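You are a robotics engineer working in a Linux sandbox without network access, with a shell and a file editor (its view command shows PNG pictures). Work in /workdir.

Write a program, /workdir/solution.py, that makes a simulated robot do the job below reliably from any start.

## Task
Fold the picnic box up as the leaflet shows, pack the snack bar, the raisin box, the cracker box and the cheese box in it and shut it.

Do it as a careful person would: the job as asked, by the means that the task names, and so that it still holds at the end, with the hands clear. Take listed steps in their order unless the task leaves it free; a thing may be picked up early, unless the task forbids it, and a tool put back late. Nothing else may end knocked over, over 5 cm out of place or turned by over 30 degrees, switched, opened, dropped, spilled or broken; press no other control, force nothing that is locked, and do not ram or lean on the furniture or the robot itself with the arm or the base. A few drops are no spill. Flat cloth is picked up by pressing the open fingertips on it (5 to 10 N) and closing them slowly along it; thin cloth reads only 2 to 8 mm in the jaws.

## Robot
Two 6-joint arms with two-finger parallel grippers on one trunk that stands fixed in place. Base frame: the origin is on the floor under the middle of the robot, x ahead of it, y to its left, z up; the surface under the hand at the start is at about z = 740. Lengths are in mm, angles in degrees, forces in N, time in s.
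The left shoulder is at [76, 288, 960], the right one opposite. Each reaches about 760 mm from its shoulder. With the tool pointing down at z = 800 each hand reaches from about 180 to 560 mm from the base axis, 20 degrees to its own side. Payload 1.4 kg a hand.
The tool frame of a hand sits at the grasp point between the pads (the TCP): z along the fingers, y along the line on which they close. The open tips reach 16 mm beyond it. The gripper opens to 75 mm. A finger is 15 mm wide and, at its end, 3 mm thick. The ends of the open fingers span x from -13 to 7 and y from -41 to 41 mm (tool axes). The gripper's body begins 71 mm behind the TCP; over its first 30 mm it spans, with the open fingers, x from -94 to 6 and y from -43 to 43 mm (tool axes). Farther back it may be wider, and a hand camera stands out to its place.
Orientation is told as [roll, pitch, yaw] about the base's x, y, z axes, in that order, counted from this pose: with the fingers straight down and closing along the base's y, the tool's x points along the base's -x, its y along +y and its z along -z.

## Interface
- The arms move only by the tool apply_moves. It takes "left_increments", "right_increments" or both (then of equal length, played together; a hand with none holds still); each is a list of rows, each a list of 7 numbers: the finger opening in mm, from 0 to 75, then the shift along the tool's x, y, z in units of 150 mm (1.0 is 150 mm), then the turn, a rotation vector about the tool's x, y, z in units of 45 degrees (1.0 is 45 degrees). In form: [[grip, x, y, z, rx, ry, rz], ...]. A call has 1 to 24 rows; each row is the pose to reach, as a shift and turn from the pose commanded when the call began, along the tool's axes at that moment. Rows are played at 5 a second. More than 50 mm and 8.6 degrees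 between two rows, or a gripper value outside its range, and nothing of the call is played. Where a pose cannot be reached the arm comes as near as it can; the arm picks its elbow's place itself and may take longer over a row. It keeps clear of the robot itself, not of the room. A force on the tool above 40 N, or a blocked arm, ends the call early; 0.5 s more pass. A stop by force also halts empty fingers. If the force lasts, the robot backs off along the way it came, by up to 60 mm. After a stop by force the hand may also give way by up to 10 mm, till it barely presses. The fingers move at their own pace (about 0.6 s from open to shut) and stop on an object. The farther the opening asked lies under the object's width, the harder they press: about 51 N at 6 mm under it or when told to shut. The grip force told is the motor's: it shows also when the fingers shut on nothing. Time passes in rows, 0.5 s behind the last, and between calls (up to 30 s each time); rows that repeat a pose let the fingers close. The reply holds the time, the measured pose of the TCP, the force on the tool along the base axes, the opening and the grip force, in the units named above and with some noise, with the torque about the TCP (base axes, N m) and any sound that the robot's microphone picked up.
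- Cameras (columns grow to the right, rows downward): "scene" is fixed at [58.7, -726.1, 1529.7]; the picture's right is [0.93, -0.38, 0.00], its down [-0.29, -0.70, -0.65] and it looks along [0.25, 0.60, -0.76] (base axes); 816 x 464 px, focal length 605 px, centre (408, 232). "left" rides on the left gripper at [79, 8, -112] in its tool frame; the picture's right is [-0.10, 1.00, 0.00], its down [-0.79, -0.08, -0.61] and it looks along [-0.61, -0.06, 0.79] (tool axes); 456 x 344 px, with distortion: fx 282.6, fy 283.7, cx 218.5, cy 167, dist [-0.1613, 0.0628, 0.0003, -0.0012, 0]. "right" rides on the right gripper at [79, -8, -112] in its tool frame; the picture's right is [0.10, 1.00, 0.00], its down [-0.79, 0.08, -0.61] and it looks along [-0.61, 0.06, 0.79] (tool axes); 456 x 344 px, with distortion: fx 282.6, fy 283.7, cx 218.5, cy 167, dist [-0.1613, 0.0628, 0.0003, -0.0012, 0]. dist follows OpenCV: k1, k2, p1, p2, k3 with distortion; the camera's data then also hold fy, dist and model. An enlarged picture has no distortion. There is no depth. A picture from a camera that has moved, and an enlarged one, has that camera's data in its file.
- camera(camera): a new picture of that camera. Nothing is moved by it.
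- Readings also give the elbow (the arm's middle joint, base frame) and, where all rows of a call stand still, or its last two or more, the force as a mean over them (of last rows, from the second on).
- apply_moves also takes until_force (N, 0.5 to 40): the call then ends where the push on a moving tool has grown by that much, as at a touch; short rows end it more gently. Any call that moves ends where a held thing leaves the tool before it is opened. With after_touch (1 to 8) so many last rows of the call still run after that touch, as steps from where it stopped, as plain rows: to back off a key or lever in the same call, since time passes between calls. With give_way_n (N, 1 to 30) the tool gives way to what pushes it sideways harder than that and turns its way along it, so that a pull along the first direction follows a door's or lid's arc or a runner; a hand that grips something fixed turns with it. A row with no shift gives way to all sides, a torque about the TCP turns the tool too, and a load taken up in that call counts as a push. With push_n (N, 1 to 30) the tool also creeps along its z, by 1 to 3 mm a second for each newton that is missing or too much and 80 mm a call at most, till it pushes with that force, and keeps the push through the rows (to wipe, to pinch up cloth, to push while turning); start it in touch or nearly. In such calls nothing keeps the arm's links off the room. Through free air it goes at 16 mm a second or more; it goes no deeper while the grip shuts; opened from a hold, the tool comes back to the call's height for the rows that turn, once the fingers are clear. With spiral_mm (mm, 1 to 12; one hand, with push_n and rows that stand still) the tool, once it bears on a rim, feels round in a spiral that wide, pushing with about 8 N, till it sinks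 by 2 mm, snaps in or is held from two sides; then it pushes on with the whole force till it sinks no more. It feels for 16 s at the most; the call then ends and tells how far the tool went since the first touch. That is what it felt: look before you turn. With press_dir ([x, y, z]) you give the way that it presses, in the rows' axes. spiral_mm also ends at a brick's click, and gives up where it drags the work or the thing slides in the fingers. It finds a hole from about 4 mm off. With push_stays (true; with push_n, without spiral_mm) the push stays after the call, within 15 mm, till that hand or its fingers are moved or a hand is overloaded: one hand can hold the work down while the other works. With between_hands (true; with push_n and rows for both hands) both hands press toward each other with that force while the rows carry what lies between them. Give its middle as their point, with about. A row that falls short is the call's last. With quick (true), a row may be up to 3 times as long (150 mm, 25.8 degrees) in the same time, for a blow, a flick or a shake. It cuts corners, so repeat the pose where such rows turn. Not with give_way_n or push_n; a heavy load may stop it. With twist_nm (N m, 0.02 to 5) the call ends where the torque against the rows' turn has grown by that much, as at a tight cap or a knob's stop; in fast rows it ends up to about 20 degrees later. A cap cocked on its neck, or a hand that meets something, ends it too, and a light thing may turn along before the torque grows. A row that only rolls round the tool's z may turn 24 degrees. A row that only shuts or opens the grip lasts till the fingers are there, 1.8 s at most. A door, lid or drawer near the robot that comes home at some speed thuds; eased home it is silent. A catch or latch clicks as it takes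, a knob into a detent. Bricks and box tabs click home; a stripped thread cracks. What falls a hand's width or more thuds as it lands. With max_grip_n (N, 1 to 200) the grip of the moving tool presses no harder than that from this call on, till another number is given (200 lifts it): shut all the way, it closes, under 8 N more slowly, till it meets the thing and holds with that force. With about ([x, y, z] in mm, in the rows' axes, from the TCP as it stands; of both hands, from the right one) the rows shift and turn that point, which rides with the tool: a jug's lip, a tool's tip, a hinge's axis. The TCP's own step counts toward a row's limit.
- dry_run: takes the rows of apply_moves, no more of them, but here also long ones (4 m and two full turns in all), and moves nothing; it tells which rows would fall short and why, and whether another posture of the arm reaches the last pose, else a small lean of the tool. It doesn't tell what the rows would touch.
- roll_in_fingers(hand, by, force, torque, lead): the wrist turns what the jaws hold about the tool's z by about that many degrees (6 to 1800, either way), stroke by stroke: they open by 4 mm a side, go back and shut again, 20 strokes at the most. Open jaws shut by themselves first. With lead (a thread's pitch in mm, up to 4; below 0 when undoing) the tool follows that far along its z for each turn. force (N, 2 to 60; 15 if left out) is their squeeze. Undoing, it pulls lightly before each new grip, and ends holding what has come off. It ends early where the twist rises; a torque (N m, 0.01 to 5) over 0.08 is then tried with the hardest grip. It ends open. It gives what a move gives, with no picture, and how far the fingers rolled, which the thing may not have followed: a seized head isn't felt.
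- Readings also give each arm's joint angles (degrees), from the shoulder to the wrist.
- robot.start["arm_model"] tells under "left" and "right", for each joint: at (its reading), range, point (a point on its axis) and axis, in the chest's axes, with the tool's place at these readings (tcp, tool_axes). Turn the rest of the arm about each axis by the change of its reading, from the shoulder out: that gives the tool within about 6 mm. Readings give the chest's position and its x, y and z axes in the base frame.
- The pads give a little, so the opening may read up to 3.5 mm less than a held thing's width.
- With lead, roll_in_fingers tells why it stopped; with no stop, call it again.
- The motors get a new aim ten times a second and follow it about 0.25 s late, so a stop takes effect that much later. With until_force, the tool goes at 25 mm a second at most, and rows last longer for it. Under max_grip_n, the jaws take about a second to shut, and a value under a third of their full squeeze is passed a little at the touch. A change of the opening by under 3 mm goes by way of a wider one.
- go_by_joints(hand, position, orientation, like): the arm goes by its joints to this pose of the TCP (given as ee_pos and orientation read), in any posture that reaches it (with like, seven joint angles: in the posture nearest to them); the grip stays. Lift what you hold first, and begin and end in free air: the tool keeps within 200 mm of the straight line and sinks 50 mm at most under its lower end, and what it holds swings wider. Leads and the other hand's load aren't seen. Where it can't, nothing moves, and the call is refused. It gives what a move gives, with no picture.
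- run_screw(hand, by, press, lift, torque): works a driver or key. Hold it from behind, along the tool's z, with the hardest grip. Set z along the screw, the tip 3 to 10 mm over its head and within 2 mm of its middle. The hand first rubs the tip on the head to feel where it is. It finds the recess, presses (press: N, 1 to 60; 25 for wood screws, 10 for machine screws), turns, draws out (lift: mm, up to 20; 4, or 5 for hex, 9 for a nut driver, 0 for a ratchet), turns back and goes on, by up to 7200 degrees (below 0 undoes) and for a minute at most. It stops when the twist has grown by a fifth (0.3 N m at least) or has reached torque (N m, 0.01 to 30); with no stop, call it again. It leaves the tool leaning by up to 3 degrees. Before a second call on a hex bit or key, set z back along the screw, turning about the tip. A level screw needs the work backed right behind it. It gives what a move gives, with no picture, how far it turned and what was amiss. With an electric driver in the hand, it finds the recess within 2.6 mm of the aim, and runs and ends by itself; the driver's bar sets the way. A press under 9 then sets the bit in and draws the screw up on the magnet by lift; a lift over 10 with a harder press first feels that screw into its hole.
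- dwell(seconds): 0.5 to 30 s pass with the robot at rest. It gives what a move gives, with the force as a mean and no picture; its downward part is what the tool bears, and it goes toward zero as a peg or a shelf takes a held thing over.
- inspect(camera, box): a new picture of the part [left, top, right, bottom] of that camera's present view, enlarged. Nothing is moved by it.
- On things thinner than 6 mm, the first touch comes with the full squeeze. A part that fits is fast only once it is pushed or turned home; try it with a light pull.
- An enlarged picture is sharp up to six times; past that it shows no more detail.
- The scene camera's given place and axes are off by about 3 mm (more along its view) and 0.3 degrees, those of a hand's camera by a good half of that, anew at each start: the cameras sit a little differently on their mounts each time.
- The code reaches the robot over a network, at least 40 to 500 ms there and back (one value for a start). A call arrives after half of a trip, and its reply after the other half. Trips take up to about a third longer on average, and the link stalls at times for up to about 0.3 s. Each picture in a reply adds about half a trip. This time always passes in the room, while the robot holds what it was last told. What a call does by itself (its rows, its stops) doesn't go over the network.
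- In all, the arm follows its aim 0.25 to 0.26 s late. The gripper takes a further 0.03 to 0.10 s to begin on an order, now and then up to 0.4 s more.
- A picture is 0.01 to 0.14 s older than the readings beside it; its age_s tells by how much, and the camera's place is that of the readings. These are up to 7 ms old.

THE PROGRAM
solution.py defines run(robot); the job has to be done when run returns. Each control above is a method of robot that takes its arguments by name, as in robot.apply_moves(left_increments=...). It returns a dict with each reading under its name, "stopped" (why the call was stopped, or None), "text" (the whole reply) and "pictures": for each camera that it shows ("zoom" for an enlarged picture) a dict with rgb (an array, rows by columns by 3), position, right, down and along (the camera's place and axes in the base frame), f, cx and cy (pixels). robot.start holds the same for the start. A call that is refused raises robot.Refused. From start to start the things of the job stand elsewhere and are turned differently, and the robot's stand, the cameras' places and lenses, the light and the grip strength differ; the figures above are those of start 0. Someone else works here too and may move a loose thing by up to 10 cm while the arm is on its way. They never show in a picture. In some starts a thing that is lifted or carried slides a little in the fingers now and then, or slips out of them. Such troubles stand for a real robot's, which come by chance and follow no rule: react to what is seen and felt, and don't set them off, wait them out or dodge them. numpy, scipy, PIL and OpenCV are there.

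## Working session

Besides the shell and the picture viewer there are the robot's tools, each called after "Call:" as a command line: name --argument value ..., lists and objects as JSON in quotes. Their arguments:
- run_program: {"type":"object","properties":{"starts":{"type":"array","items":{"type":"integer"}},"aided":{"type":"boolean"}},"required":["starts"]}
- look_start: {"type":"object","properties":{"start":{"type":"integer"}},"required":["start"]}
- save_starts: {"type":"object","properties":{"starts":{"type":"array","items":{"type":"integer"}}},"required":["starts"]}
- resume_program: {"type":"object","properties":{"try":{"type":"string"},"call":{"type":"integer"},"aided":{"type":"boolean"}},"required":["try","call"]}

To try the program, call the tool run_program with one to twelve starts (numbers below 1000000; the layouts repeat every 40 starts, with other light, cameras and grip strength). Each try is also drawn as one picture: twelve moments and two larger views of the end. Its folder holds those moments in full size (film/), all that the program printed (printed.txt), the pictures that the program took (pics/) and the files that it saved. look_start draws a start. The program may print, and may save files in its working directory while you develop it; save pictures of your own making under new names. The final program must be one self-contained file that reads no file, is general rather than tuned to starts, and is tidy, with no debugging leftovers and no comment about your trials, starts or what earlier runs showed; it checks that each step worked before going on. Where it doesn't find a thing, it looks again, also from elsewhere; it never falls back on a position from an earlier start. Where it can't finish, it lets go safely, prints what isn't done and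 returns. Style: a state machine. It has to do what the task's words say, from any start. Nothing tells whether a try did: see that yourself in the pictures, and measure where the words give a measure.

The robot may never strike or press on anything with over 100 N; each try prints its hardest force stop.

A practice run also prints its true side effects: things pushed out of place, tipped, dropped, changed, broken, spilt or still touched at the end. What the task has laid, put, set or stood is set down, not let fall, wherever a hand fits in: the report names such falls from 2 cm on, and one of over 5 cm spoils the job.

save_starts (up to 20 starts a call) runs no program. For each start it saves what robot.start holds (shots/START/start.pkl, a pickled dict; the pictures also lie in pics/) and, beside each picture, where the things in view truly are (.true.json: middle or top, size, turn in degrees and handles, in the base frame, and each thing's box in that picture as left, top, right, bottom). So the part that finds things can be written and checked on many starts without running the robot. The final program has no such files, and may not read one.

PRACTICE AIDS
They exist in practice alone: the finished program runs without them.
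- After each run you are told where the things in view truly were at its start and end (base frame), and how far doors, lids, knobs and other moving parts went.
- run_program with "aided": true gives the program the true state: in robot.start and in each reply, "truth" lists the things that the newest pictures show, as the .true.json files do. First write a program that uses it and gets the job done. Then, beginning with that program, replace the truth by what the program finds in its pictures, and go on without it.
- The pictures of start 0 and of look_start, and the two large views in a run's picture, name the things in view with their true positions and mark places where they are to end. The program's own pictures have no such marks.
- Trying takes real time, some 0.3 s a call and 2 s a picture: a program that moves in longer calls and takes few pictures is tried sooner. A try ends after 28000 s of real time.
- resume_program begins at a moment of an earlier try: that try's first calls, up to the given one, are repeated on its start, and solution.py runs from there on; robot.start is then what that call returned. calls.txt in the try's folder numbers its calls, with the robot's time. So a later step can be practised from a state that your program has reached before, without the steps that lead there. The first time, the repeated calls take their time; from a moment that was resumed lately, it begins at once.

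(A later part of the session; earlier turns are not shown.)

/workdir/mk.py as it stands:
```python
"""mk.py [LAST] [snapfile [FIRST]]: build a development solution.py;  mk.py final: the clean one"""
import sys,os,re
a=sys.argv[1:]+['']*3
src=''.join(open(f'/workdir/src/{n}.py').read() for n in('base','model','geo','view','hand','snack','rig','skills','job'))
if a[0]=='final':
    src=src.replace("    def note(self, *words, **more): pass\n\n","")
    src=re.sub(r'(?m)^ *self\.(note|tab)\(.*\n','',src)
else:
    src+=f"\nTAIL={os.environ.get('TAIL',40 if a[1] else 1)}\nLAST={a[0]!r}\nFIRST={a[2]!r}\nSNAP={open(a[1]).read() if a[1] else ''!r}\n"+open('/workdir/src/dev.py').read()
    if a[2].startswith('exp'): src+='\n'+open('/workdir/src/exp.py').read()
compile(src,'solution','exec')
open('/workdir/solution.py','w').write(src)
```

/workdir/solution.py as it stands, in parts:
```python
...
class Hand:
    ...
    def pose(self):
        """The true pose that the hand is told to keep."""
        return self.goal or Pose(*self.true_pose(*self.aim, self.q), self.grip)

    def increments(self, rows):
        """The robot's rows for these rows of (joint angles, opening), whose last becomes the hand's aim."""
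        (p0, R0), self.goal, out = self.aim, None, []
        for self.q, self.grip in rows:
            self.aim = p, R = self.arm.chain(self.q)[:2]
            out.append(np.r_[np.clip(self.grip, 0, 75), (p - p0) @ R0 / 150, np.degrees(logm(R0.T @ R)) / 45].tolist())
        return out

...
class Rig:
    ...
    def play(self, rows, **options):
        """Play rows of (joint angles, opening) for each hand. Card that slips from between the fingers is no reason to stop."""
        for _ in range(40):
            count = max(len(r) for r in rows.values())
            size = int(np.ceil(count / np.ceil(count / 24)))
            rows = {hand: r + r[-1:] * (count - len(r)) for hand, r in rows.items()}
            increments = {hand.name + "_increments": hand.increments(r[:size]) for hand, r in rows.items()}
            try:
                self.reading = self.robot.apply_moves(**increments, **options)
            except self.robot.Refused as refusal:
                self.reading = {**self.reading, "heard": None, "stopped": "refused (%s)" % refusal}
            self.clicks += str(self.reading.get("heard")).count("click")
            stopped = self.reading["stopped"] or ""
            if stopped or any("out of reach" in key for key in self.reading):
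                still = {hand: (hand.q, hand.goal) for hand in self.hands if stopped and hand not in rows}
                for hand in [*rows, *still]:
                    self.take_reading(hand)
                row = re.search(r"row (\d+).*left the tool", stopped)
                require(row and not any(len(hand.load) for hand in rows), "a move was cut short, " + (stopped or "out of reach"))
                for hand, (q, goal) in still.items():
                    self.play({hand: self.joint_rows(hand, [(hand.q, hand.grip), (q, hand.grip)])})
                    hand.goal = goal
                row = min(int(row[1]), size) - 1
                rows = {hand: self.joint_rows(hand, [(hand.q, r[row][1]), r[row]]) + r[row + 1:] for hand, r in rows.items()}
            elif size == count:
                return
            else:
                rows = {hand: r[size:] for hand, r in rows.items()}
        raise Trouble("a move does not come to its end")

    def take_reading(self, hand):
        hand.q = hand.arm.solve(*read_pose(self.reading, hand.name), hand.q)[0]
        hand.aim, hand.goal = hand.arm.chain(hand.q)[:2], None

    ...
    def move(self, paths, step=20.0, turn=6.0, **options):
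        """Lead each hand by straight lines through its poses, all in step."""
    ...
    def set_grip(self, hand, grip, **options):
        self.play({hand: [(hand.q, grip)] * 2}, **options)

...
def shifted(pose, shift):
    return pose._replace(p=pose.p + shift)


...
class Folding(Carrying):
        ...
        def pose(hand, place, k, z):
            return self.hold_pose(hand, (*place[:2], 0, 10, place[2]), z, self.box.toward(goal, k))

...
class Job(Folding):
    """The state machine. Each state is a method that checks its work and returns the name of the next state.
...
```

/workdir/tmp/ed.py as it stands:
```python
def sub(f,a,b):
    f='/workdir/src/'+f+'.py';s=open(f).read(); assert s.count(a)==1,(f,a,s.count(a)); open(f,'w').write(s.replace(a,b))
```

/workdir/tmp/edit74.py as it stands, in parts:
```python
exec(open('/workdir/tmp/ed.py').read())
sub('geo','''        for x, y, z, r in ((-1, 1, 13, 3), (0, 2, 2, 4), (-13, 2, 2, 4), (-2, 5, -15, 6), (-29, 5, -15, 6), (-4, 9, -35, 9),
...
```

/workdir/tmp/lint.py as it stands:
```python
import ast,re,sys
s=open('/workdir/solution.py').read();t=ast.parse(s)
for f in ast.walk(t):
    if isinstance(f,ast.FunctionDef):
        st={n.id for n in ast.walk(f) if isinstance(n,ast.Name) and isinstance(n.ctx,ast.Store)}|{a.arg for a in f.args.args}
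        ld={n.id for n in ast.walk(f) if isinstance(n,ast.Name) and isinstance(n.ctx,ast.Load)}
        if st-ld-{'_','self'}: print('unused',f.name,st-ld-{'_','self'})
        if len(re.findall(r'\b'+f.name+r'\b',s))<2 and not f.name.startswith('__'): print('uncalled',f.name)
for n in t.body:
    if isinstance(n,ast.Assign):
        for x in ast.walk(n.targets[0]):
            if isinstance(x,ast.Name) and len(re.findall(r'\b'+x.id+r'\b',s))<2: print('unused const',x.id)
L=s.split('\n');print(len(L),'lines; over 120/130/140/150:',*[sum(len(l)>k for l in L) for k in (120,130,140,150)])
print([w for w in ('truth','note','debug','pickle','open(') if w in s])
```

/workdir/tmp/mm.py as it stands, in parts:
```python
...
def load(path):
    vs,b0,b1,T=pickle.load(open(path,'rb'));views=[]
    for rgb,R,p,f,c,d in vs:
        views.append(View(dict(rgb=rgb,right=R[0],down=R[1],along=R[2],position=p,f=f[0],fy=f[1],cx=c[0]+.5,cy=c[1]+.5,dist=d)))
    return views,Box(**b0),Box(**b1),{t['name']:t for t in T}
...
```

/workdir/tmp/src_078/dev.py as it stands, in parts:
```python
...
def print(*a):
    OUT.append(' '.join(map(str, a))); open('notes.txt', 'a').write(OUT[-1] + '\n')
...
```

```bash
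cd /workdir; python3 - <<'E'
exec(open('tmp/ed.py').read())
sub('rig', '''            if stopped or any("out of reach" in key for key in self.reading):
''', '''            moving = np.abs([*increments.values()])[..., 1:].max() > 1e-3
            if stopped or (moving and any("out of reach" in key for key in self.reading)):
''')
E
python3 mk.py final && python3 tmp/lint.py; diff solution.py tmp/final_078.py
python3 - <<'E'
import pickle, glob, importlib.util
spec = importlib.util.spec_from_file_location('s', 'solution.py'); S = importlib.util.module_from_spec(spec); spec.loader.exec_module(S)
start = pickle.load(open(sorted(glob.glob('shots/*/start.pkl'))[0], 'rb'))
class R:
    Refused = KeyError
    def __init__(s): s.start = start
    def apply_moves(s, **k): return {**start, 'stopped': None, 'right hand out of reach, approached as far as the arm can': 'row 1'}
j = S.Job(R()); h = j.hands[1]; j.take_reading(h)
j.set_grip(h, 30, max_grip_n=200); print('still rows pass')
try: j.move({h: [S.shifted(h.pose(), 30 * S.EZ)], j.hands[0]: [S.shifted(j.hands[0].pose(), 60 * S.EZ)]})
except S.Trouble as t: print('moving rows:', t)
E
cp solution.py tmp/final_081.py; cp -r src tmp/src_081
```

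```text
2057 lines; over 120/130/140/150: 65 8 0 0
[]
847,848c847
<             moving = np.abs([*increments.values()])[..., 1:].max() > 1e-3
<             if stopped or (moving and any("out of reach" in key for key in self.reading)):
---
>             if stopped or any("out of reach" in key for key in self.reading):
still rows pass
moving rows: a move was cut short, out of reach
```

Call:
run_program --starts '[5032,5033,5034,5035,5036,5037,5038,5039,5040,5041,5042,5043]'

```text
start 5032: the program ran to its end; ended at 809 s after 368 calls; force stops 0; side effects: none; picture: runs/081_start5032/film.png
truly, at the start (base frame, mm): picnic box middle [318.0, -54.0, 741.0], turned -61.0 degrees; snack bar middle [429.0, 341.0, 750.0], turned 66.0 degrees; picnic box inside top [321.0, -52.0, 743.0], turned -61.0 degrees; raisin box middle [370.0, 209.0, 768.0], turned 65.0 degrees; cracker box middle [532.0, -294.0, 768.0], turned -139.0 degrees; cheese box middle [246.0, -424.0, 765.0], turned -120.0 degrees; picnic box right front ear middle [299.0, -218.0, 741.0], turned to -0.0 degrees (shut 90.0, open 0.0); picnic box right outer wall middle [386.0, -176.0, 741.0], turned to 0.0 degrees (shut 90.0, open 0.0); picnic box right wall top middle [403.0, -206.0, 741.0], turned to 0.0 degrees (shut 90.0, open 0.0); picnic box right inner wall middle [420.0, -236.0, 741.0], turned to 0.0 degrees (shut 90.0, open 0.0); picnic box left back ear middle [337.0, 111.0, 741.0], turned to 0.0 degrees (shut 90.0, open 0.0); picnic box front wall middle [233.0, -101.0, 741.0], turned to 0.0 degrees (shut 90.0, open 0.0); picnic box left outer wall middle [250.0, 69.0, 741.0], turned to 0.0 degrees (shut 90.0, open 0.0); picnic box left wall top middle [233.0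, 99.0, 741.0], turned to 0.0 degrees (shut 90.0, open 0.0); picnic box right back ear middle [468.0, -124.0, 741.0], turned to 0.0 degrees (shut 90.0, open 0.0); picnic box left inner wall middle [216.0, 129.0, 741.0], turned to 0.0 degrees (shut 90.0, open 0.0)
truly, at the end (base frame, mm): picnic box left wall top middle [399.0, 119.0, 804.0], turned to 92.4 degrees (shut 90.0, open 0.0); picnic box left outer wall middle [399.0, 122.0, 773.0], turned to 89.6 degrees (shut 90.0, open 0.0); picnic box left lid wing middle [399.0, 111.0, 779.0], turned to 90.1 degrees (shut 90.0, open 0.0); picnic box right front ear middle [376.0, -94.0, 774.0], turned to 89.6 degrees (shut 90.0, open 0.0); picnic box right wall top middle [414.0, -91.0, 804.0], turned to 92.3 degrees (shut 90.0, open 0.0); picnic box right outer wall middle [415.0, -94.0, 773.0], turned to 89.6 degrees (shut 90.0, open 0.0); picnic box right inner wall middle [414.0, -87.0, 773.0], turned to 87.0 degrees (shut 90.0, open 0.0); picnic box right lid wing middle [413.0, -83.0, 779.0], turned to 90.7 degrees (shut 90.0, open 0.0)
truly, parts that move: picnic box right front ear turns from 90 (shut) to 0 (open) degrees: -0 at the start, -22.5 to 154.2 on the way, 89.6 at the end; picnic box right outer wall turns from 90 (shut) to 0 (open) degrees: 0 at the start, -0.1 to 90.4 on the way, 89.6 at the end; picnic box right wall top turns from 90 (shut) to 0 (open) degrees: 0 at the start, 0 to 98.1 on the way, 92.3 at the end; picnic box right inner wall turns from 90 (shut) to 0 (open) degrees: 0 at the start, -0.1 to 109.9 on the way, 87 at the end; picnic box left back ear turns from 90 (shut) to 0 (open) degrees: 0 at the start, -39.4 to 152.5 on the way, 89.6 at the end; picnic box front wall turns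 from 90 (shut) to 0 (open) degrees: 0 at the start, 0 to 126.6 on the way, 86 at the end; picnic box left outer wall turns from 90 (shut) to 0 (open) degrees: 0 at the start, -0.4 to 90.4 on the way, 89.6 at the end; picnic box left wall top turns from 90 (shut) to 0 (open) degrees: 0 at the start, 0 to 98.2 on the way, 92.4 at the end
The box is folded, packed and shut.

start 5033: the program ran to its end; ended at 879 s after 397 calls; force stops 0; side effects: none; picture: runs/081_start5033/film.png
truly, at the start (base frame, mm): picnic box middle [277.0, 91.0, 741.0], turned -99.0 degrees; snack bar middle [380.0, 436.0, 750.0], turned 98.0 degrees; picnic box inside top [281.0, 91.0, 743.0], turned -99.0 degrees; raisin box middle [525.0, 247.0, 768.0], turned -61.0 degrees; cracker box middle [376.0, -276.0, 768.0], turned -152.0 degrees; cheese box middle [400.0, -187.0, 765.0], turned -19.0 degrees; picnic box right outer wall middle [254.0, -47.0, 741.0], turned to 0.0 degrees (shut 90.0, open 0.0); picnic box right wall top middle [249.0, -81.0, 741.0], turned to 0.0 degrees (shut 90.0, open 0.0); picnic box left outer wall middle [299.0, 229.0, 741.0], turned to 0.0 degrees (shut 90.0, open 0.0); picnic box left wall top middle [305.0, 264.0, 741.0], turned to 0.0 degrees (shut 90.0, open 0.0); picnic box right inner wall middle [243.0, -115.0, 741.0], turned to 0.0 degrees (shut 90.0, open 0.0); picnic box left back ear middle [394.0, 209.0, 741.0], turned to 0.0 degrees (shut 90.0, open 0.0); picnic box right back ear middle [351.0, -57.0, 741.0], turned to 0.0 degrees (shut 90.0, open 0.0); picnic box left inner wall middle [310.0, 298.0, 741.0], turned to 0.0 degrees (shut 90.0, open 0.0); picnic box right front ear middle [160.0, -27.0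, 741.0], turned to -0.0 degrees (shut 90.0, open 0.0); picnic box left front ear middle [203.0, 240.0, 741.0], turned to -0.0 degrees (shut 90.0, open 0.0)
truly, at the end (base frame, mm): picnic box middle [439.0, 12.0, 741.0], turned -89.0 degrees; picnic box left wall top middle [437.0, 117.0, 804.0], turned to 92.6 degrees (shut 90.0, open 0.0); picnic box left outer wall middle [437.0, 120.0, 773.0], turned to 89.6 degrees (shut 90.0, open 0.0); picnic box left inner wall middle [438.0, 113.0, 773.0], turned to 86.8 degrees (shut 90.0, open 0.0); picnic box left lid wing middle [437.0, 108.0, 779.0], turned to 91.6 degrees (shut 90.0, open 0.0); picnic box right wall top middle [441.0, -93.0, 804.0], turned to 92.3 degrees (shut 90.0, open 0.0); picnic box right outer wall middle [441.0, -97.0, 773.0], turned to 89.6 degrees (shut 90.0, open 0.0); picnic box right inner wall middle [441.0, -89.0, 773.0], turned to 87.0 degrees (shut 90.0, open 0.0); picnic box right lid wing middle [441.0, -85.0, 779.0], turned to 90.4 degrees (shut 90.0, open 0.0)
truly, parts that move: picnic box right outer wall turns from 90 (shut) to 0 (open) degrees: 0 at the start, -0.2 to 90.3 on the way, 89.6 at the end; picnic box right wall top turns from 90 (shut) to 0 (open) degrees: 0 at the start, 0 to 98 on the way, 92.3 at the end; picnic box left outer wall turns from 90 (shut) to 0 (open) degrees: 0 at the start, -0.9 to 90.4 on the way, 89.6 at the end; picnic box left wall top turns from 90 (shut) to 0 (open) degrees: 0 at the start, 0 to 98.2 on the way, 92.6 at the end; picnic box right inner wall turns from 90 (shut) to 0 (open) degrees: 0 at the start, 0 to 110.3 on the way, 87 at the end; picnic box left back ear turns from 90 (shut) to 0 (open) degrees: 0 at the start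, -41.9 to 154 on the way, 89.6 at the end; picnic box right back ear turns from 90 (shut) to 0 (open) degrees: 0 at the start, -39 to 151.3 on the way, 89.6 at the end; picnic box left inner wall turns from 90 (shut) to 0 (open) degrees: 0 at the start, -0.1 to 109.2 on the way, 86.8 at the end
Trying to move the snacks out of the way: a move was cut short, stopped in row 8 (left hand): the held thing left the tool; the commanded pose is now the measured one.
The box is folded, packed and shut.

start 5034: the program ran to its end; ended at 777 s after 373 calls; force stops 0; side effects: none; picture: runs/081_start5034/film.png
truly, at the start (base frame, mm): picnic box middle [420.0, -60.0, 741.0], turned -83.0 degrees; snack bar middle [272.0, 187.0, 750.0], turned -160.0 degrees; picnic box inside top [424.0, -60.0, 743.0], turned -83.0 degrees; raisin box middle [432.0, 249.0, 768.0], turned -71.0 degrees; cracker box middle [593.0, -248.0, 768.0], turned -94.0 degrees; cheese box middle [605.0, -324.0, 765.0], turned 102.0 degrees; picnic box left front ear middle [308.0, 62.0, 741.0], turned to -0.0 degrees (shut 90.0, open 0.0); picnic box left wall top middle [400.0, 113.0, 741.0], turned to 0.0 degrees (shut 90.0, open 0.0); picnic box left outer wall middle [404.0, 79.0, 741.0], turned to 0.0 degrees (shut 90.0, open 0.0); picnic box left inner wall middle [396.0, 147.0, 741.0], turned to 0.0 degrees (shut 90.0, open 0.0); picnic box front wall middle [323.0, -72.0, 741.0], turned to 0.0 degrees (shut 90.0, open 0.0); picnic box left back ear middle [501.0, 85.0, 741.0], turned to 0.0 degrees (shut 90.0, open 0.0); picnic box back wall middle [518.0, -49.0, 741.0], turned to -0.0 degrees (shut 90.0, open 0.0); picnic box left lid wing middle [601.0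, 82.0, 741.0], turned to 0.0 degrees (shut 90.0, open 0.0); picnic box right front ear middle [340.0, -206.0, 741.0], turned to -0.0 degrees (shut 90.0, open 0.0); picnic box right outer wall middle [436.0, -199.0, 741.0], turned to 0.0 degrees (shut 90.0, open 0.0)
truly, at the end (base frame, mm): picnic box middle [404.0, 6.0, 741.0], turned -85.0 degrees; picnic box left wall top middle [395.0, 111.0, 804.0], turned to 92.9 degrees (shut 90.0, open 0.0); picnic box left outer wall middle [395.0, 114.0, 773.0], turned to 89.6 degrees (shut 90.0, open 0.0); picnic box right front ear middle [374.0, -102.0, 774.0], turned to 89.6 degrees (shut 90.0, open 0.0); picnic box right wall top middle [412.0, -99.0, 804.0], turned to 92.6 degrees (shut 90.0, open 0.0); picnic box left inner wall middle [395.0, 107.0, 773.0], turned to 86.5 degrees (shut 90.0, open 0.0); picnic box right outer wall middle [413.0, -102.0, 773.0], turned to 89.6 degrees (shut 90.0, open 0.0); picnic box left lid wing middle [395.0, 102.0, 779.0], turned to 91.5 degrees (shut 90.0, open 0.0); picnic box right inner wall middle [412.0, -95.0, 773.0], turned to 86.7 degrees (shut 90.0, open 0.0); picnic box right lid wing middle [411.0, -91.0, 779.0], turned to 90.3 degrees (shut 90.0, open 0.0)
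truly, parts that move: picnic box left front ear turns from 90 (shut) to 0 (open) degrees: -0 at the start, -0 to 152.7 on the way, 89.6 at the end; picnic box left wall top turns from 90 (shut) to 0 (open) degrees: 0 at the start, 0 to 98.2 on the way, 92.9 at the end; picnic box left outer wall turns from 90 (shut) to 0 (open) degrees: 0 at the start, -0.2 to 90.4 on the way, 89.6 at the end; picnic box left inner wall turns from 90 (shut) to 0 (open) degrees: 0 at the start, 0 to 108.8 on the way, 86.5 at the end; picnic box front wall turns from 90 (shut) to 0 (open) degrees: 0 at the start, 0 to 126.2 on the way, 86.1 at the end; picnic box left back ear turns from 90 (shut) to 0 (open) degrees: 0 at the start, -38.9 to 151.5 on the way, 89.6 at the end; picnic box back wall turns from 90 (shut) to 0 (open) degrees: -0 at the start, -0 to 151.4 on the way, 91.2 at the end; picnic box left lid wing turns from 90 (shut) to 0 (open) degrees: 0 at the start, 0 to 160.3 on the way, 91.5 at the end
The box is folded, packed and shut.

start 5035: the program ran to its end; ended at 800 s after 395 calls; force stops 0; side effects: none; picture: runs/081_start5035/film.png
truly, at the start (base frame, mm): picnic box middle [447.0, -13.0, 741.0], turned -87.0 degrees; snack bar middle [546.0, 377.0, 750.0], turned -125.0 degrees; picnic box inside top [451.0, -13.0, 743.0], turned -87.0 degrees; raisin box middle [613.0, 230.0, 768.0], turned 114.0 degrees; cracker box middle [600.0, -228.0, 768.0], turned 151.0 degrees; cheese box middle [449.0, -341.0, 765.0], turned 128.0 degrees; picnic box right front ear middle [359.0, -153.0, 741.0], turned to -0.0 degrees (shut 90.0, open 0.0); picnic box front wall middle [350.0, -19.0, 741.0], turned to 0.0 degrees (shut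 90.0, open 0.0); picnic box right outer wall middle [456.0, -153.0, 741.0], turned to 0.0 degrees (shut 90.0, open 0.0); picnic box left front ear middle [343.0, 116.0, 741.0], turned to -0.0 degrees (shut 90.0, open 0.0); picnic box right wall top middle [458.0, -187.0, 741.0], turned to 0.0 degrees (shut 90.0, open 0.0); picnic box right inner wall middle [460.0, -222.0, 741.0], turned to 0.0 degrees (shut 90.0, open 0.0); picnic box left outer wall middle [439.0, 127.0, 741.0], turned to 0.0 degrees (shut 90.0, open 0.0); picnic box left wall top middle [437.0, 162.0, 741.0], turned to 0.0 degrees (shut 90.0, open 0.0); picnic box left inner wall middle [435.0, 196.0, 741.0], turned to 0.0 degrees (shut 90.0, open 0.0); picnic box right back ear middle [552.0, -142.0, 741.0], turned to 0.0 degrees (shut 90.0, open 0.0)
truly, at the end (base frame, mm): picnic box middle [394.0, 6.0, 741.0], turned -89.0 degrees; picnic box left wall top middle [391.0, 112.0, 804.0], turned to 90.6 degrees (shut 90.0, open 0.0); picnic box left outer wall middle [391.0, 115.0, 773.0], turned to 89.6 degrees (shut 90.0, open 0.0); picnic box right wall top middle [396.0, -99.0, 804.0], turned to 91.7 degrees (shut 90.0, open 0.0); picnic box right outer wall middle [396.0, -102.0, 773.0], turned to 89.6 degrees (shut 90.0, open 0.0); picnic box left lid wing middle [391.0, 102.0, 779.0], turned to 92.5 degrees (shut 90.0, open 0.0); picnic box right inner wall middle [396.0, -95.0, 773.0], turned to 87.6 degrees (shut 90.0, open 0.0); picnic box right lid wing middle [395.0, -90.0, 779.0], turned to 90.9 degrees (shut 90.0, open 0.0)
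truly, parts that move: picnic box right front ear turns from 90 (shut) to 0 (open) degrees: -0 at the start, -22.7 to 150.7 on the way, 89.6 at the end; picnic box front wall turns from 90 (shut) to 0 (open) degrees: 0 at the start, 0 to 126.6 on the way, 87 at the end; picnic box right outer wall turns from 90 (shut) to 0 (open) degrees: 0 at the start, -0.1 to 90.4 on the way, 89.6 at the end; picnic box left front ear turns from 90 (shut) to 0 (open) degrees: -0 at the start, -0 to 153.3 on the way, 89.6 at the end; picnic box right wall top turns from 90 (shut) to 0 (open) degrees: 0 at the start, 0 to 94 on the way, 91.7 at the end; picnic box right inner wall turns from 90 (shut) to 0 (open) degrees: 0 at the start, -0.2 to 111.3 on the way, 87.6 at the end; picnic box left outer wall turns from 90 (shut) to 0 (open) degrees: 0 at the start, -0.1 to 90.4 on the way, 89.6 at the end; picnic box left wall top turns from 90 (shut) to 0 (open) degrees: 0 at the start, 0 to 98.2 on the way, 90.6 at the end
Trying to pack the snacks: the snack bar is not well in the fingers.
The box is folded, packed and shut.

start 5036: the program ran to its end; ended at 897 s after 373 calls; force stops 0; side effects: none; picture: runs/081_start5036/film.png
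truly, at the start (base frame, mm): picnic box middle [418.0, 38.0, 741.0], turned -93.0 degrees; snack bar middle [623.0, 368.0, 750.0], turned 67.0 degrees; picnic box inside top [422.0, 38.0, 743.0], turned -93.0 degrees; raisin box middle [390.0, 379.0, 768.0], turned -180.0 degrees; cracker box middle [508.0, -349.0, 768.0], turned -51.0 degrees; cheese box middle [389.0, -328.0, 765.0], turned 152.0 degrees; picnic box right front ear middle [315.0, -92.0, 741.0], turned to -0.0 degrees (shut 90.0, open 0.0); picnic box right wall top middle [409.0, -137.0, 741.0], turned to 0.0 degrees (shut 90.0, open 0.0); picnic box right outer wall middle [411.0, -102.0, 741.0], turned to 0.0 degrees (shut 90.0, open 0.0); picnic box right inner wall middle [408.0, -171.0, 741.0], turned to 0.0 degrees (shut 90.0, open 0.0); picnic box left front ear middle [328.0, 177.0, 741.0], turned to -0.0 degrees (shut 90.0, open 0.0); picnic box front wall middle [321.0, 43.0, 741.0], turned to 0.0 degrees (shut 90.0, open 0.0); picnic box left outer wall middle [425.0, 178.0, 741.0], turned to 0.0 degrees (shut 90.0, open 0.0); picnic box left wall top middle [427.0, 212.0, 741.0], turned to 0.0 degrees (shut 90.0, open 0.0); picnic box right back ear middle [508.0, -102.0, 741.0], turned to 0.0 degrees (shut 90.0, open 0.0); picnic box left inner wall middle [429.0, 247.0, 741.0], turned to 0.0 degrees (shut 90.0, open 0.0)
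truly, at the end (base frame, mm): picnic box middle [403.0, -6.0, 741.0], turned -91.0 degrees; picnic box right wall top middle [402.0, -112.0, 804.0], turned to 92.7 degrees (shut 90.0, open 0.0); picnic box right outer wall middle [401.0, -115.0, 773.0], turned to 89.6 degrees (shut 90.0, open 0.0); picnic box right inner wall middle [402.0, -108.0, 773.0], turned to 86.6 degrees (shut 90.0, open 0.0); picnic box right lid wing middle [401.0, -103.0, 779.0], turned to 90.3 degrees (shut 90.0, open 0.0); picnic box left wall top middle [404.0, 99.0, 804.0], turned to 92.2 degrees (shut 90.0, open 0.0); picnic box left front ear middle [366.0, 99.0, 773.0], turned to 89.6 degrees (shut 90.0, open 0.0); picnic box left outer wall middle [404.0, 102.0, 773.0], turned to 89.6 degrees (shut 90.0, open 0.0); picnic box left inner wall middle [404.0, 95.0, 773.0], turned to 87.2 degrees (shut 90.0, open 0.0); picnic box left lid wing middle [403.0, 91.0, 779.0], turned to 89.9 degrees (shut 90.0, open 0.0)
truly, parts that move: picnic box right front ear turns from 90 (shut) to 0 (open) degrees: -0 at the start, -0 to 151.7 on the way, 89.6 at the end; picnic box right wall top turns from 90 (shut) to 0 (open) degrees: 0 at the start, 0 to 98.2 on the way, 92.7 at the end; picnic box right outer wall turns from 90 (shut) to 0 (open) degrees: 0 at the start, -0.1 to 90 on the way, 89.6 at the end; picnic box right inner wall turns from 90 (shut) to 0 (open) degrees: 0 at the start, 0 to 107.3 on the way, 86.6 at the end; picnic box left front ear turns from 90 (shut) to 0 (open) degrees: -0 at the start, -22.5 to 155.6 on the way, 89.6 at the end; picnic box front wall turns from 90 (shut) to 0 (open) degrees: 0 at the start, 0 to 126.1 on the way, 86.6 at the end; picnic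 box left outer wall turns from 90 (shut) to 0 (open) degrees: 0 at the start, -0.6 to 90.4 on the way, 89.6 at the end; picnic box left wall top turns from 90 (shut) to 0 (open) degrees: 0 at the start, 0 to 98.6 on the way, 92.2 at the end
Trying to shut the lid: the box is not as it should be.
The box is folded, packed and shut.

start 5037: the program ran to its end; ended at 788 s after 407 calls; force stops 12, the hardest at 40 N; side effects: none; picture: runs/081_start5037/film.png
truly, at the start (base frame, mm): picnic box middle [343.0, 103.0, 741.0], turned -122.0 degrees; snack bar middle [516.0, 378.0, 750.0], turned 159.0 degrees; picnic box inside top [347.0, 101.0, 743.0], turned -122.0 degrees; raisin box middle [414.0, 454.0, 768.0], turned 0.0 degrees; cracker box middle [650.0, -132.0, 768.0], turned 114.0 degrees; cheese box middle [517.0, -216.0, 765.0], turned 84.0 degrees; picnic box left front ear middle [334.0, 268.0, 741.0], turned to -0.0 degrees (shut 90.0, open 0.0); picnic box front wall middle [261.0, 155.0, 741.0], turned to 0.0 degrees (shut 90.0, open 0.0); picnic box left outer wall middle [419.0, 221.0, 741.0], turned to 0.0 degrees (shut 90.0, open 0.0); picnic box left wall top middle [437.0, 250.0, 741.0], turned to 0.0 degrees (shut 90.0, open 0.0); picnic box left inner wall middle [456.0, 279.0, 741.0], turned to 0.0 degrees (shut 90.0, open 0.0); picnic box left back ear middle [497.0, 165.0, 741.0], turned to 0.0 degrees (shut 90.0, open 0.0); picnic box back wall middle [426.0, 50.0, 741.0], turned to -0.0 degrees (shut 90.0, open 0.0); picnic box right front ear middle [189.0, 41.0, 741.0], turned to -0.0 degrees (shut 90.0, open 0.0); picnic box right outer wall middle [268.0, -15.0, 741.0], turned to 0.0 degrees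 (shut 90.0, open 0.0); picnic box left lid wing middle [574.0, 99.0, 741.0], turned to 0.0 degrees (shut 90.0, open 0.0)
truly, at the end (base frame, mm): picnic box middle [427.0, 15.0, 741.0], turned -83.0 degrees; snack bar middle [400.0, 11.0, 753.0], turned 97.0 degrees; picnic box inside top [431.0, 15.0, 743.0], turned -83.0 degrees; raisin box middle [442.0, 71.0, 771.0], turned 8.0 degrees; cracker box middle [464.0, 15.0, 769.0], turned -177.0 degrees; cheese box middle [472.0, -31.0, 768.0], turned 2.0 degrees; picnic box left lid wing middle [486.0, 143.0, 871.0], turned to 0.1 degrees (shut 90.0, open 0.0); picnic box left wall top middle [415.0, 119.0, 804.0], turned to 93.1 degrees (shut 90.0, open 0.0); picnic box left outer wall middle [414.0, 123.0, 773.0], turned to 89.6 degrees (shut 90.0, open 0.0); picnic box left inner wall middle [415.0, 115.0, 773.0], turned to 86.3 degrees (shut 90.0, open 0.0); picnic box right lid wing middle [515.0, -96.0, 871.0], turned to 1.2 degrees (shut 90.0, open 0.0); picnic box right wall top middle [440.0, -90.0, 804.0], turned to 93.2 degrees (shut 90.0, open 0.0); picnic box right front ear middle [403.0, -94.0, 773.0], turned to 89.6 degrees (shut 90.0, open 0.0); picnic box right outer wall middle [441.0, -93.0, 773.0], turned to 89.6 degrees (shut 90.0, open 0.0); picnic box right inner wall middle [440.0, -86.0, 773.0], turned to 86.1 degrees (shut 90.0, open 0.0); picnic box right back ear middle [478.0, -85.0, 773.0], turned to 89.6 degrees (shut 90.0, open 0.0)
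truly, parts that move: picnic box left front ear turns from 90 (shut) to 0 (open) degrees: -0 at the start, -22.9 to 157.1 on the way, 89.6 at the end; picnic box front wall turns from 90 (shut) to 0 (open) degrees: 0 at the start, 0 to 127.2 on the way, 87.3 at the end; picnic box left outer wall turns from 90 (shut) to 0 (open) degrees: 0 at the start, -0.1 to 90.4 on the way, 89.6 at the end; picnic box left wall top turns from 90 (shut) to 0 (open) degrees: 0 at the start, 0 to 98.3 on the way, 93.1 at the end; picnic box left inner wall turns from 90 (shut) to 0 (open) degrees: 0 at the start, -0.1 to 110.8 on the way, 86.3 at the end; picnic box left back ear turns from 90 (shut) to 0 (open) degrees: 0 at the start, -40.3 to 150.2 on the way, 89.6 at the end; picnic box back wall turns from 90 (shut) to 0 (open) degrees: -0 at the start, -0 to 151 on the way, 87.7 at the end; picnic box right front ear turns from 90 (shut) to 0 (open) degrees: -0 at the start, -0 to 150.5 on the way, 89.6 at the end
Trying to pack the snacks: the cracker box is not where it was.
Trying to pack the snacks: a move was cut short, stopped in row 9 (right hand): the held thing left the tool; the commanded pose is now the measured one.
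Trying to pack the snacks: the cracker box is not where it was.
Trying to fold in the lid's right wing: a move was cut short, stopped in row 3 (right hand): the force on the tool passed its limit at 40 N (the readings are from after the stop); the commanded pose is now the measured one.
Trying to fold in the lid's right wing: a move was cut short, stopped in row 2 (right hand): the force on the tool passed its limit at 40 N (the readings are from after the stop); the commanded pose is now the measured one.
Trying to fold in the lid's right wing: a move was cut short, stopped in row 2 (right hand): the force on the tool passed its limit at 40 N (the readings are from after the stop); the commanded pose is now the measured one.
Trying to fold in the lid's right wing: a move was cut short, stopped in row 2 (right hand): the force on the tool passed its limit at 40 N (the readings are from after the stop); the commanded pose is now the measured one.
Trying to fold in the lid's right wing: a move was cut short, stopped in row 1 (right hand): the force on the tool passed its limit at 40 N (the readings are from after the stop); the commanded pose is now the measured one.
Trying to fold in the lid's right wing: a move was cut short, stopped in row 2 (right hand): the force on the tool passed its limit at 40 N (the readings are from after the stop); the commanded pose is now the measured one.
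Not done: fold in the lid's right wing; fold in the lid's left wing; fold the tuck flap; lower the lid; shut the lid.

start 5038: the program ran to its end; ended at 742 s after 375 calls; force stops 0; side effects: none; picture: runs/081_start5038/film.png
truly, at the start (base frame, mm): picnic box middle [323.0, 104.0, 741.0], turned -74.0 degrees; snack bar middle [231.0, 449.0, 750.0], turned 83.0 degrees; picnic box inside top [327.0, 105.0, 743.0], turned -74.0 degrees; raisin box middle [438.0, 345.0, 768.0], turned 67.0 degrees; cracker box middle [450.0, -213.0, 768.0], turned -121.0 degrees; cheese box middle [412.0, -284.0, 765.0], turned 162.0 degrees; picnic box right front ear middle [266.0, -52.0, 741.0], turned to -0.0 degrees (shut 90.0, open 0.0); picnic box left outer wall middle [286.0, 239.0, 741.0], turned to 0.0 degrees (shut 90.0, open 0.0); picnic box left front ear middle [194.0, 208.0, 741.0], turned to -0.0 degrees (shut 90.0, open 0.0); picnic box left wall top middle [276.0, 273.0, 741.0], turned to 0.0 degrees (shut 90.0, open 0.0); picnic box front wall middle [229.0, 78.0, 741.0], turned to 0.0 degrees (shut 90.0, open 0.0); picnic box right outer wall middle [361.0, -31.0, 741.0], turned to 0.0 degrees (shut 90.0, open 0.0); picnic box right wall top middle [370.0, -64.0, 741.0], turned to 0.0 degrees (shut 90.0, open 0.0); picnic box right inner wall middle [379.0, -97.0, 741.0], turned to 0.0 degrees (shut 90.0, open 0.0); picnic box left back ear middle [380.0, 260.0, 741.0], turned to 0.0 degrees (shut 90.0, open 0.0); picnic box left inner wall middle [267.0, 306.0, 741.0], turned to 0.0 degrees (shut 90.0, open 0.0)
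truly, at the end (base frame, mm): picnic box middle [405.0, 5.0, 741.0], turned -87.0 degrees; picnic box left wall top middle [400.0, 110.0, 804.0], turned to 92.7 degrees (shut 90.0, open 0.0); picnic box left outer wall middle [400.0, 114.0, 773.0], turned to 89.6 degrees (shut 90.0, open 0.0); picnic box right wall top middle [411.0, -100.0, 804.0], turned to 92.0 degrees (shut 90.0, open 0.0); picnic box left lid wing middle [400.0, 102.0, 779.0], turned to 91.3 degrees (shut 90.0, open 0.0); picnic box right outer wall middle [411.0, -103.0, 773.0], turned to 89.6 degrees (shut 90.0, open 0.0); picnic box right inner wall middle [410.0, -96.0, 773.0], turned to 87.3 degrees (shut 90.0, open 0.0); picnic box right lid wing middle [410.0, -91.0, 779.0], turned to 90.2 degrees (shut 90.0, open 0.0)
truly, parts that move: picnic box right front ear turns from 90 (shut) to 0 (open) degrees: -0 at the start, -22.9 to 152.5 on the way, 89.6 at the end; picnic box left outer wall turns from 90 (shut) to 0 (open) degrees: 0 at the start, -0.1 to 90.4 on the way, 89.6 at the end; picnic box left front ear turns from 90 (shut) to 0 (open) degrees: -0 at the start, -0 to 153.3 on the way, 89.6 at the end; picnic box left wall top turns from 90 (shut) to 0 (open) degrees: 0 at the start, 0 to 98.3 on the way, 92.7 at the end; picnic box front wall turns from 90 (shut) to 0 (open) degrees: 0 at the start, 0 to 125.8 on the way, 86.3 at the end; picnic box right outer wall turns from 90 (shut) to 0 (open) degrees: 0 at the start, -0.1 to 90.4 on the way, 89.6 at the end; picnic box right wall top turns from 90 (shut) to 0 (open) degrees: 0 at the start, 0 to 98.2 on the way, 92 at the end; picnic box right inner wall turns from 90 (shut) to 0 (open) degrees: 0 at the start, -0.2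 to 110.9 on the way, 87.3 at the end
The box is folded, packed and shut.

start 5039: the program ran to its end; ended at 795 s after 387 calls; force stops 0; side effects: none; picture: runs/081_start5039/film.png
truly, at the start (base frame, mm): picnic box middle [393.0, -34.0, 741.0], turned -71.0 degrees; snack bar middle [569.0, 373.0, 750.0], turned -99.0 degrees; picnic box inside top [397.0, -32.0, 743.0], turned -71.0 degrees; raisin box middle [457.0, 318.0, 768.0], turned 39.0 degrees; cracker box middle [630.0, -170.0, 768.0], turned 139.0 degrees; cheese box middle [332.0, -270.0, 765.0], turned -66.0 degrees; picnic box right front ear middle [345.0, -192.0, 741.0], turned to -0.0 degrees (shut 90.0, open 0.0); picnic box right outer wall middle [438.0, -166.0, 741.0], turned to 0.0 degrees (shut 90.0, open 0.0); picnic box right wall top middle [449.0, -199.0, 741.0], turned to 0.0 degrees (shut 90.0, open 0.0); picnic box front wall middle [300.0, -65.0, 741.0], turned to 0.0 degrees (shut 90.0, open 0.0); picnic box right inner wall middle [460.0, -232.0, 741.0], turned to 0.0 degrees (shut 90.0, open 0.0); picnic box right back ear middle [528.0, -130.0, 741.0], turned to 0.0 degrees (shut 90.0, open 0.0); picnic box left wall top middle [336.0, 132.0, 741.0], turned to 0.0 degrees (shut 90.0, open 0.0); picnic box left inner wall middle [325.0, 164.0, 741.0], turned to 0.0 degrees (shut 90.0, open 0.0); picnic box left outer wall middle [348.0, 99.0, 741.0], turned to 0.0 degrees (shut 90.0, open 0.0); picnic box left front ear middle [258.0, 63.0, 741.0], turned to -0.0 degrees (shut 90.0, open 0.0)
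truly, at the end (base frame, mm): picnic box left wall top middle [399.0, 109.0, 804.0], turned to 92.9 degrees (shut 90.0, open 0.0); picnic box left outer wall middle [399.0, 112.0, 773.0], turned to 89.6 degrees (shut 90.0, open 0.0); picnic box right front ear middle [378.0, -104.0, 774.0], turned to 89.6 degrees (shut 90.0, open 0.0); picnic box right wall top middle [417.0, -101.0, 804.0], turned to 92.9 degrees (shut 90.0, open 0.0); picnic box left inner wall middle [400.0, 105.0, 773.0], turned to 86.4 degrees (shut 90.0, open 0.0); picnic box left lid wing middle [400.0, 101.0, 779.0], turned to 89.4 degrees (shut 90.0, open 0.0); picnic box right outer wall middle [417.0, -104.0, 773.0], turned to 89.6 degrees (shut 90.0, open 0.0); picnic box right inner wall middle [417.0, -97.0, 773.0], turned to 86.4 degrees (shut 90.0, open 0.0); picnic box right lid wing middle [416.0, -93.0, 779.0], turned to 90.0 degrees (shut 90.0, open 0.0)
truly, parts that move: picnic box right front ear turns from 90 (shut) to 0 (open) degrees: -0 at the start, -22.6 to 153.4 on the way, 89.6 at the end; picnic box right outer wall turns from 90 (shut) to 0 (open) degrees: 0 at the start, -0.1 to 90.3 on the way, 89.6 at the end; picnic box right wall top turns from 90 (shut) to 0 (open) degrees: 0 at the start, 0 to 98.2 on the way, 92.9 at the end; picnic box front wall turns from 90 (shut) to 0 (open) degrees: 0 at the start, 0 to 126.2 on the way, 86 at the end; picnic box right inner wall turns from 90 (shut) to 0 (open) degrees: 0 at the start, -0.2 to 111.2 on the way, 86.4 at the end; picnic box right back ear turns from 90 (shut) to 0 (open) degrees: 0 at the start, -41.5 to 150 on the way, 89.6 at the end; picnic box left wall top turns from 90 (shut) to 0 (open) degrees: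 0 at the start, 0 to 98 on the way, 92.9 at the end; picnic box left inner wall turns from 90 (shut) to 0 (open) degrees: 0 at the start, 0 to 107.6 on the way, 86.4 at the end
Trying to pack the snacks: the snack bar is not well in the fingers.
The box is folded, packed and shut.

start 5040: the program ran to its end; ended at 842 s after 382 calls; force stops 0; side effects: none; picture: runs/081_start5040/film.png
truly, at the start (base frame, mm): picnic box middle [345.0, -52.0, 741.0], turned -88.0 degrees; snack bar middle [372.0, 305.0, 750.0], turned 10.0 degrees; picnic box inside top [349.0, -52.0, 743.0], turned -88.0 degrees; raisin box middle [223.0, 159.0, 768.0], turned -116.0 degrees; cracker box middle [448.0, -316.0, 768.0], turned -113.0 degrees; cheese box middle [322.0, -456.0, 765.0], turned -31.0 degrees; picnic box left front ear middle [245.0, 80.0, 741.0], turned to -0.0 degrees (shut 90.0, open 0.0); picnic box left outer wall middle [341.0, 88.0, 741.0], turned to 0.0 degrees (shut 90.0, open 0.0); picnic box front wall middle [248.0, -55.0, 741.0], turned to 0.0 degrees (shut 90.0, open 0.0); picnic box left wall top middle [340.0, 123.0, 741.0], turned to 0.0 degrees (shut 90.0, open 0.0); picnic box left inner wall middle [339.0, 157.0, 741.0], turned to 0.0 degrees (shut 90.0, open 0.0); picnic box left back ear middle [438.0, 86.0, 741.0], turned to 0.0 degrees (shut 90.0, open 0.0); picnic box back wall middle [443.0, -49.0, 741.0], turned to -0.0 degrees (shut 90.0, open 0.0); picnic box right front ear middle [253.0, -189.0, 741.0], turned to -0.0 degrees (shut 90.0, open 0.0); picnic box right outer wall middle [349.0, -192.0, 741.0], turned to 0.0 degrees (shut 90.0, open 0.0); picnic box left lid wing middle [538.0, 74.0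, 741.0], turned to 0.0 degrees (shut 90.0, open 0.0)
truly, at the end (base frame, mm): picnic box middle [418.0, 1.0, 741.0], turned -87.0 degrees; picnic box left wall top middle [413.0, 106.0, 805.0], turned to 86.1 degrees (shut 90.0, open 0.0); picnic box right front ear middle [384.0, -106.0, 774.0], turned to 89.6 degrees (shut 90.0, open 0.0); picnic box right wall top middle [422.0, -104.0, 804.0], turned to 92.9 degrees (shut 90.0, open 0.0); picnic box left outer wall middle [413.0, 110.0, 773.0], turned to 89.6 degrees (shut 90.0, open 0.0); picnic box right outer wall middle [422.0, -107.0, 773.0], turned to 89.6 degrees (shut 90.0, open 0.0); picnic box left inner wall middle [413.0, 103.0, 774.0], turned to 93.3 degrees (shut 90.0, open 0.0); picnic box left lid wing middle [413.0, 97.0, 779.0], turned to 91.7 degrees (shut 90.0, open 0.0); picnic box right inner wall middle [422.0, -100.0, 773.0], turned to 86.5 degrees (shut 90.0, open 0.0); picnic box right lid wing middle [421.0, -95.0, 779.0], turned to 90.6 degrees (shut 90.0, open 0.0)
truly, parts that move: picnic box left front ear turns from 90 (shut) to 0 (open) degrees: -0 at the start, -0 to 153.1 on the way, 89.6 at the end; picnic box left outer wall turns from 90 (shut) to 0 (open) degrees: 0 at the start, -0.1 to 90.4 on the way, 89.6 at the end; picnic box front wall turns from 90 (shut) to 0 (open) degrees: 0 at the start, 0 to 126.5 on the way, 86.4 at the end; picnic box left wall top turns from 90 (shut) to 0 (open) degrees: 0 at the start, 0 to 98.2 on the way, 86.1 at the end; picnic box left inner wall turns from 90 (shut) to 0 (open) degrees: 0 at the start, 0 to 109.4 on the way, 93.3 at the end; picnic box left back ear turns from 90 (shut) to 0 (open) degrees: 0 at the start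, -39.3 to 149.5 on the way, 89.6 at the end; picnic box back wall turns from 90 (shut) to 0 (open) degrees: -0 at the start, -0 to 151.3 on the way, 91.2 at the end; picnic box right front ear turns from 90 (shut) to 0 (open) degrees: -0 at the start, -22.9 to 155.2 on the way, 89.6 at the end
The box is folded, packed and shut.

start 5041: the program ran to its end; ended at 800 s after 371 calls; force stops 0; side effects: none; picture: runs/081_start5041/film.png
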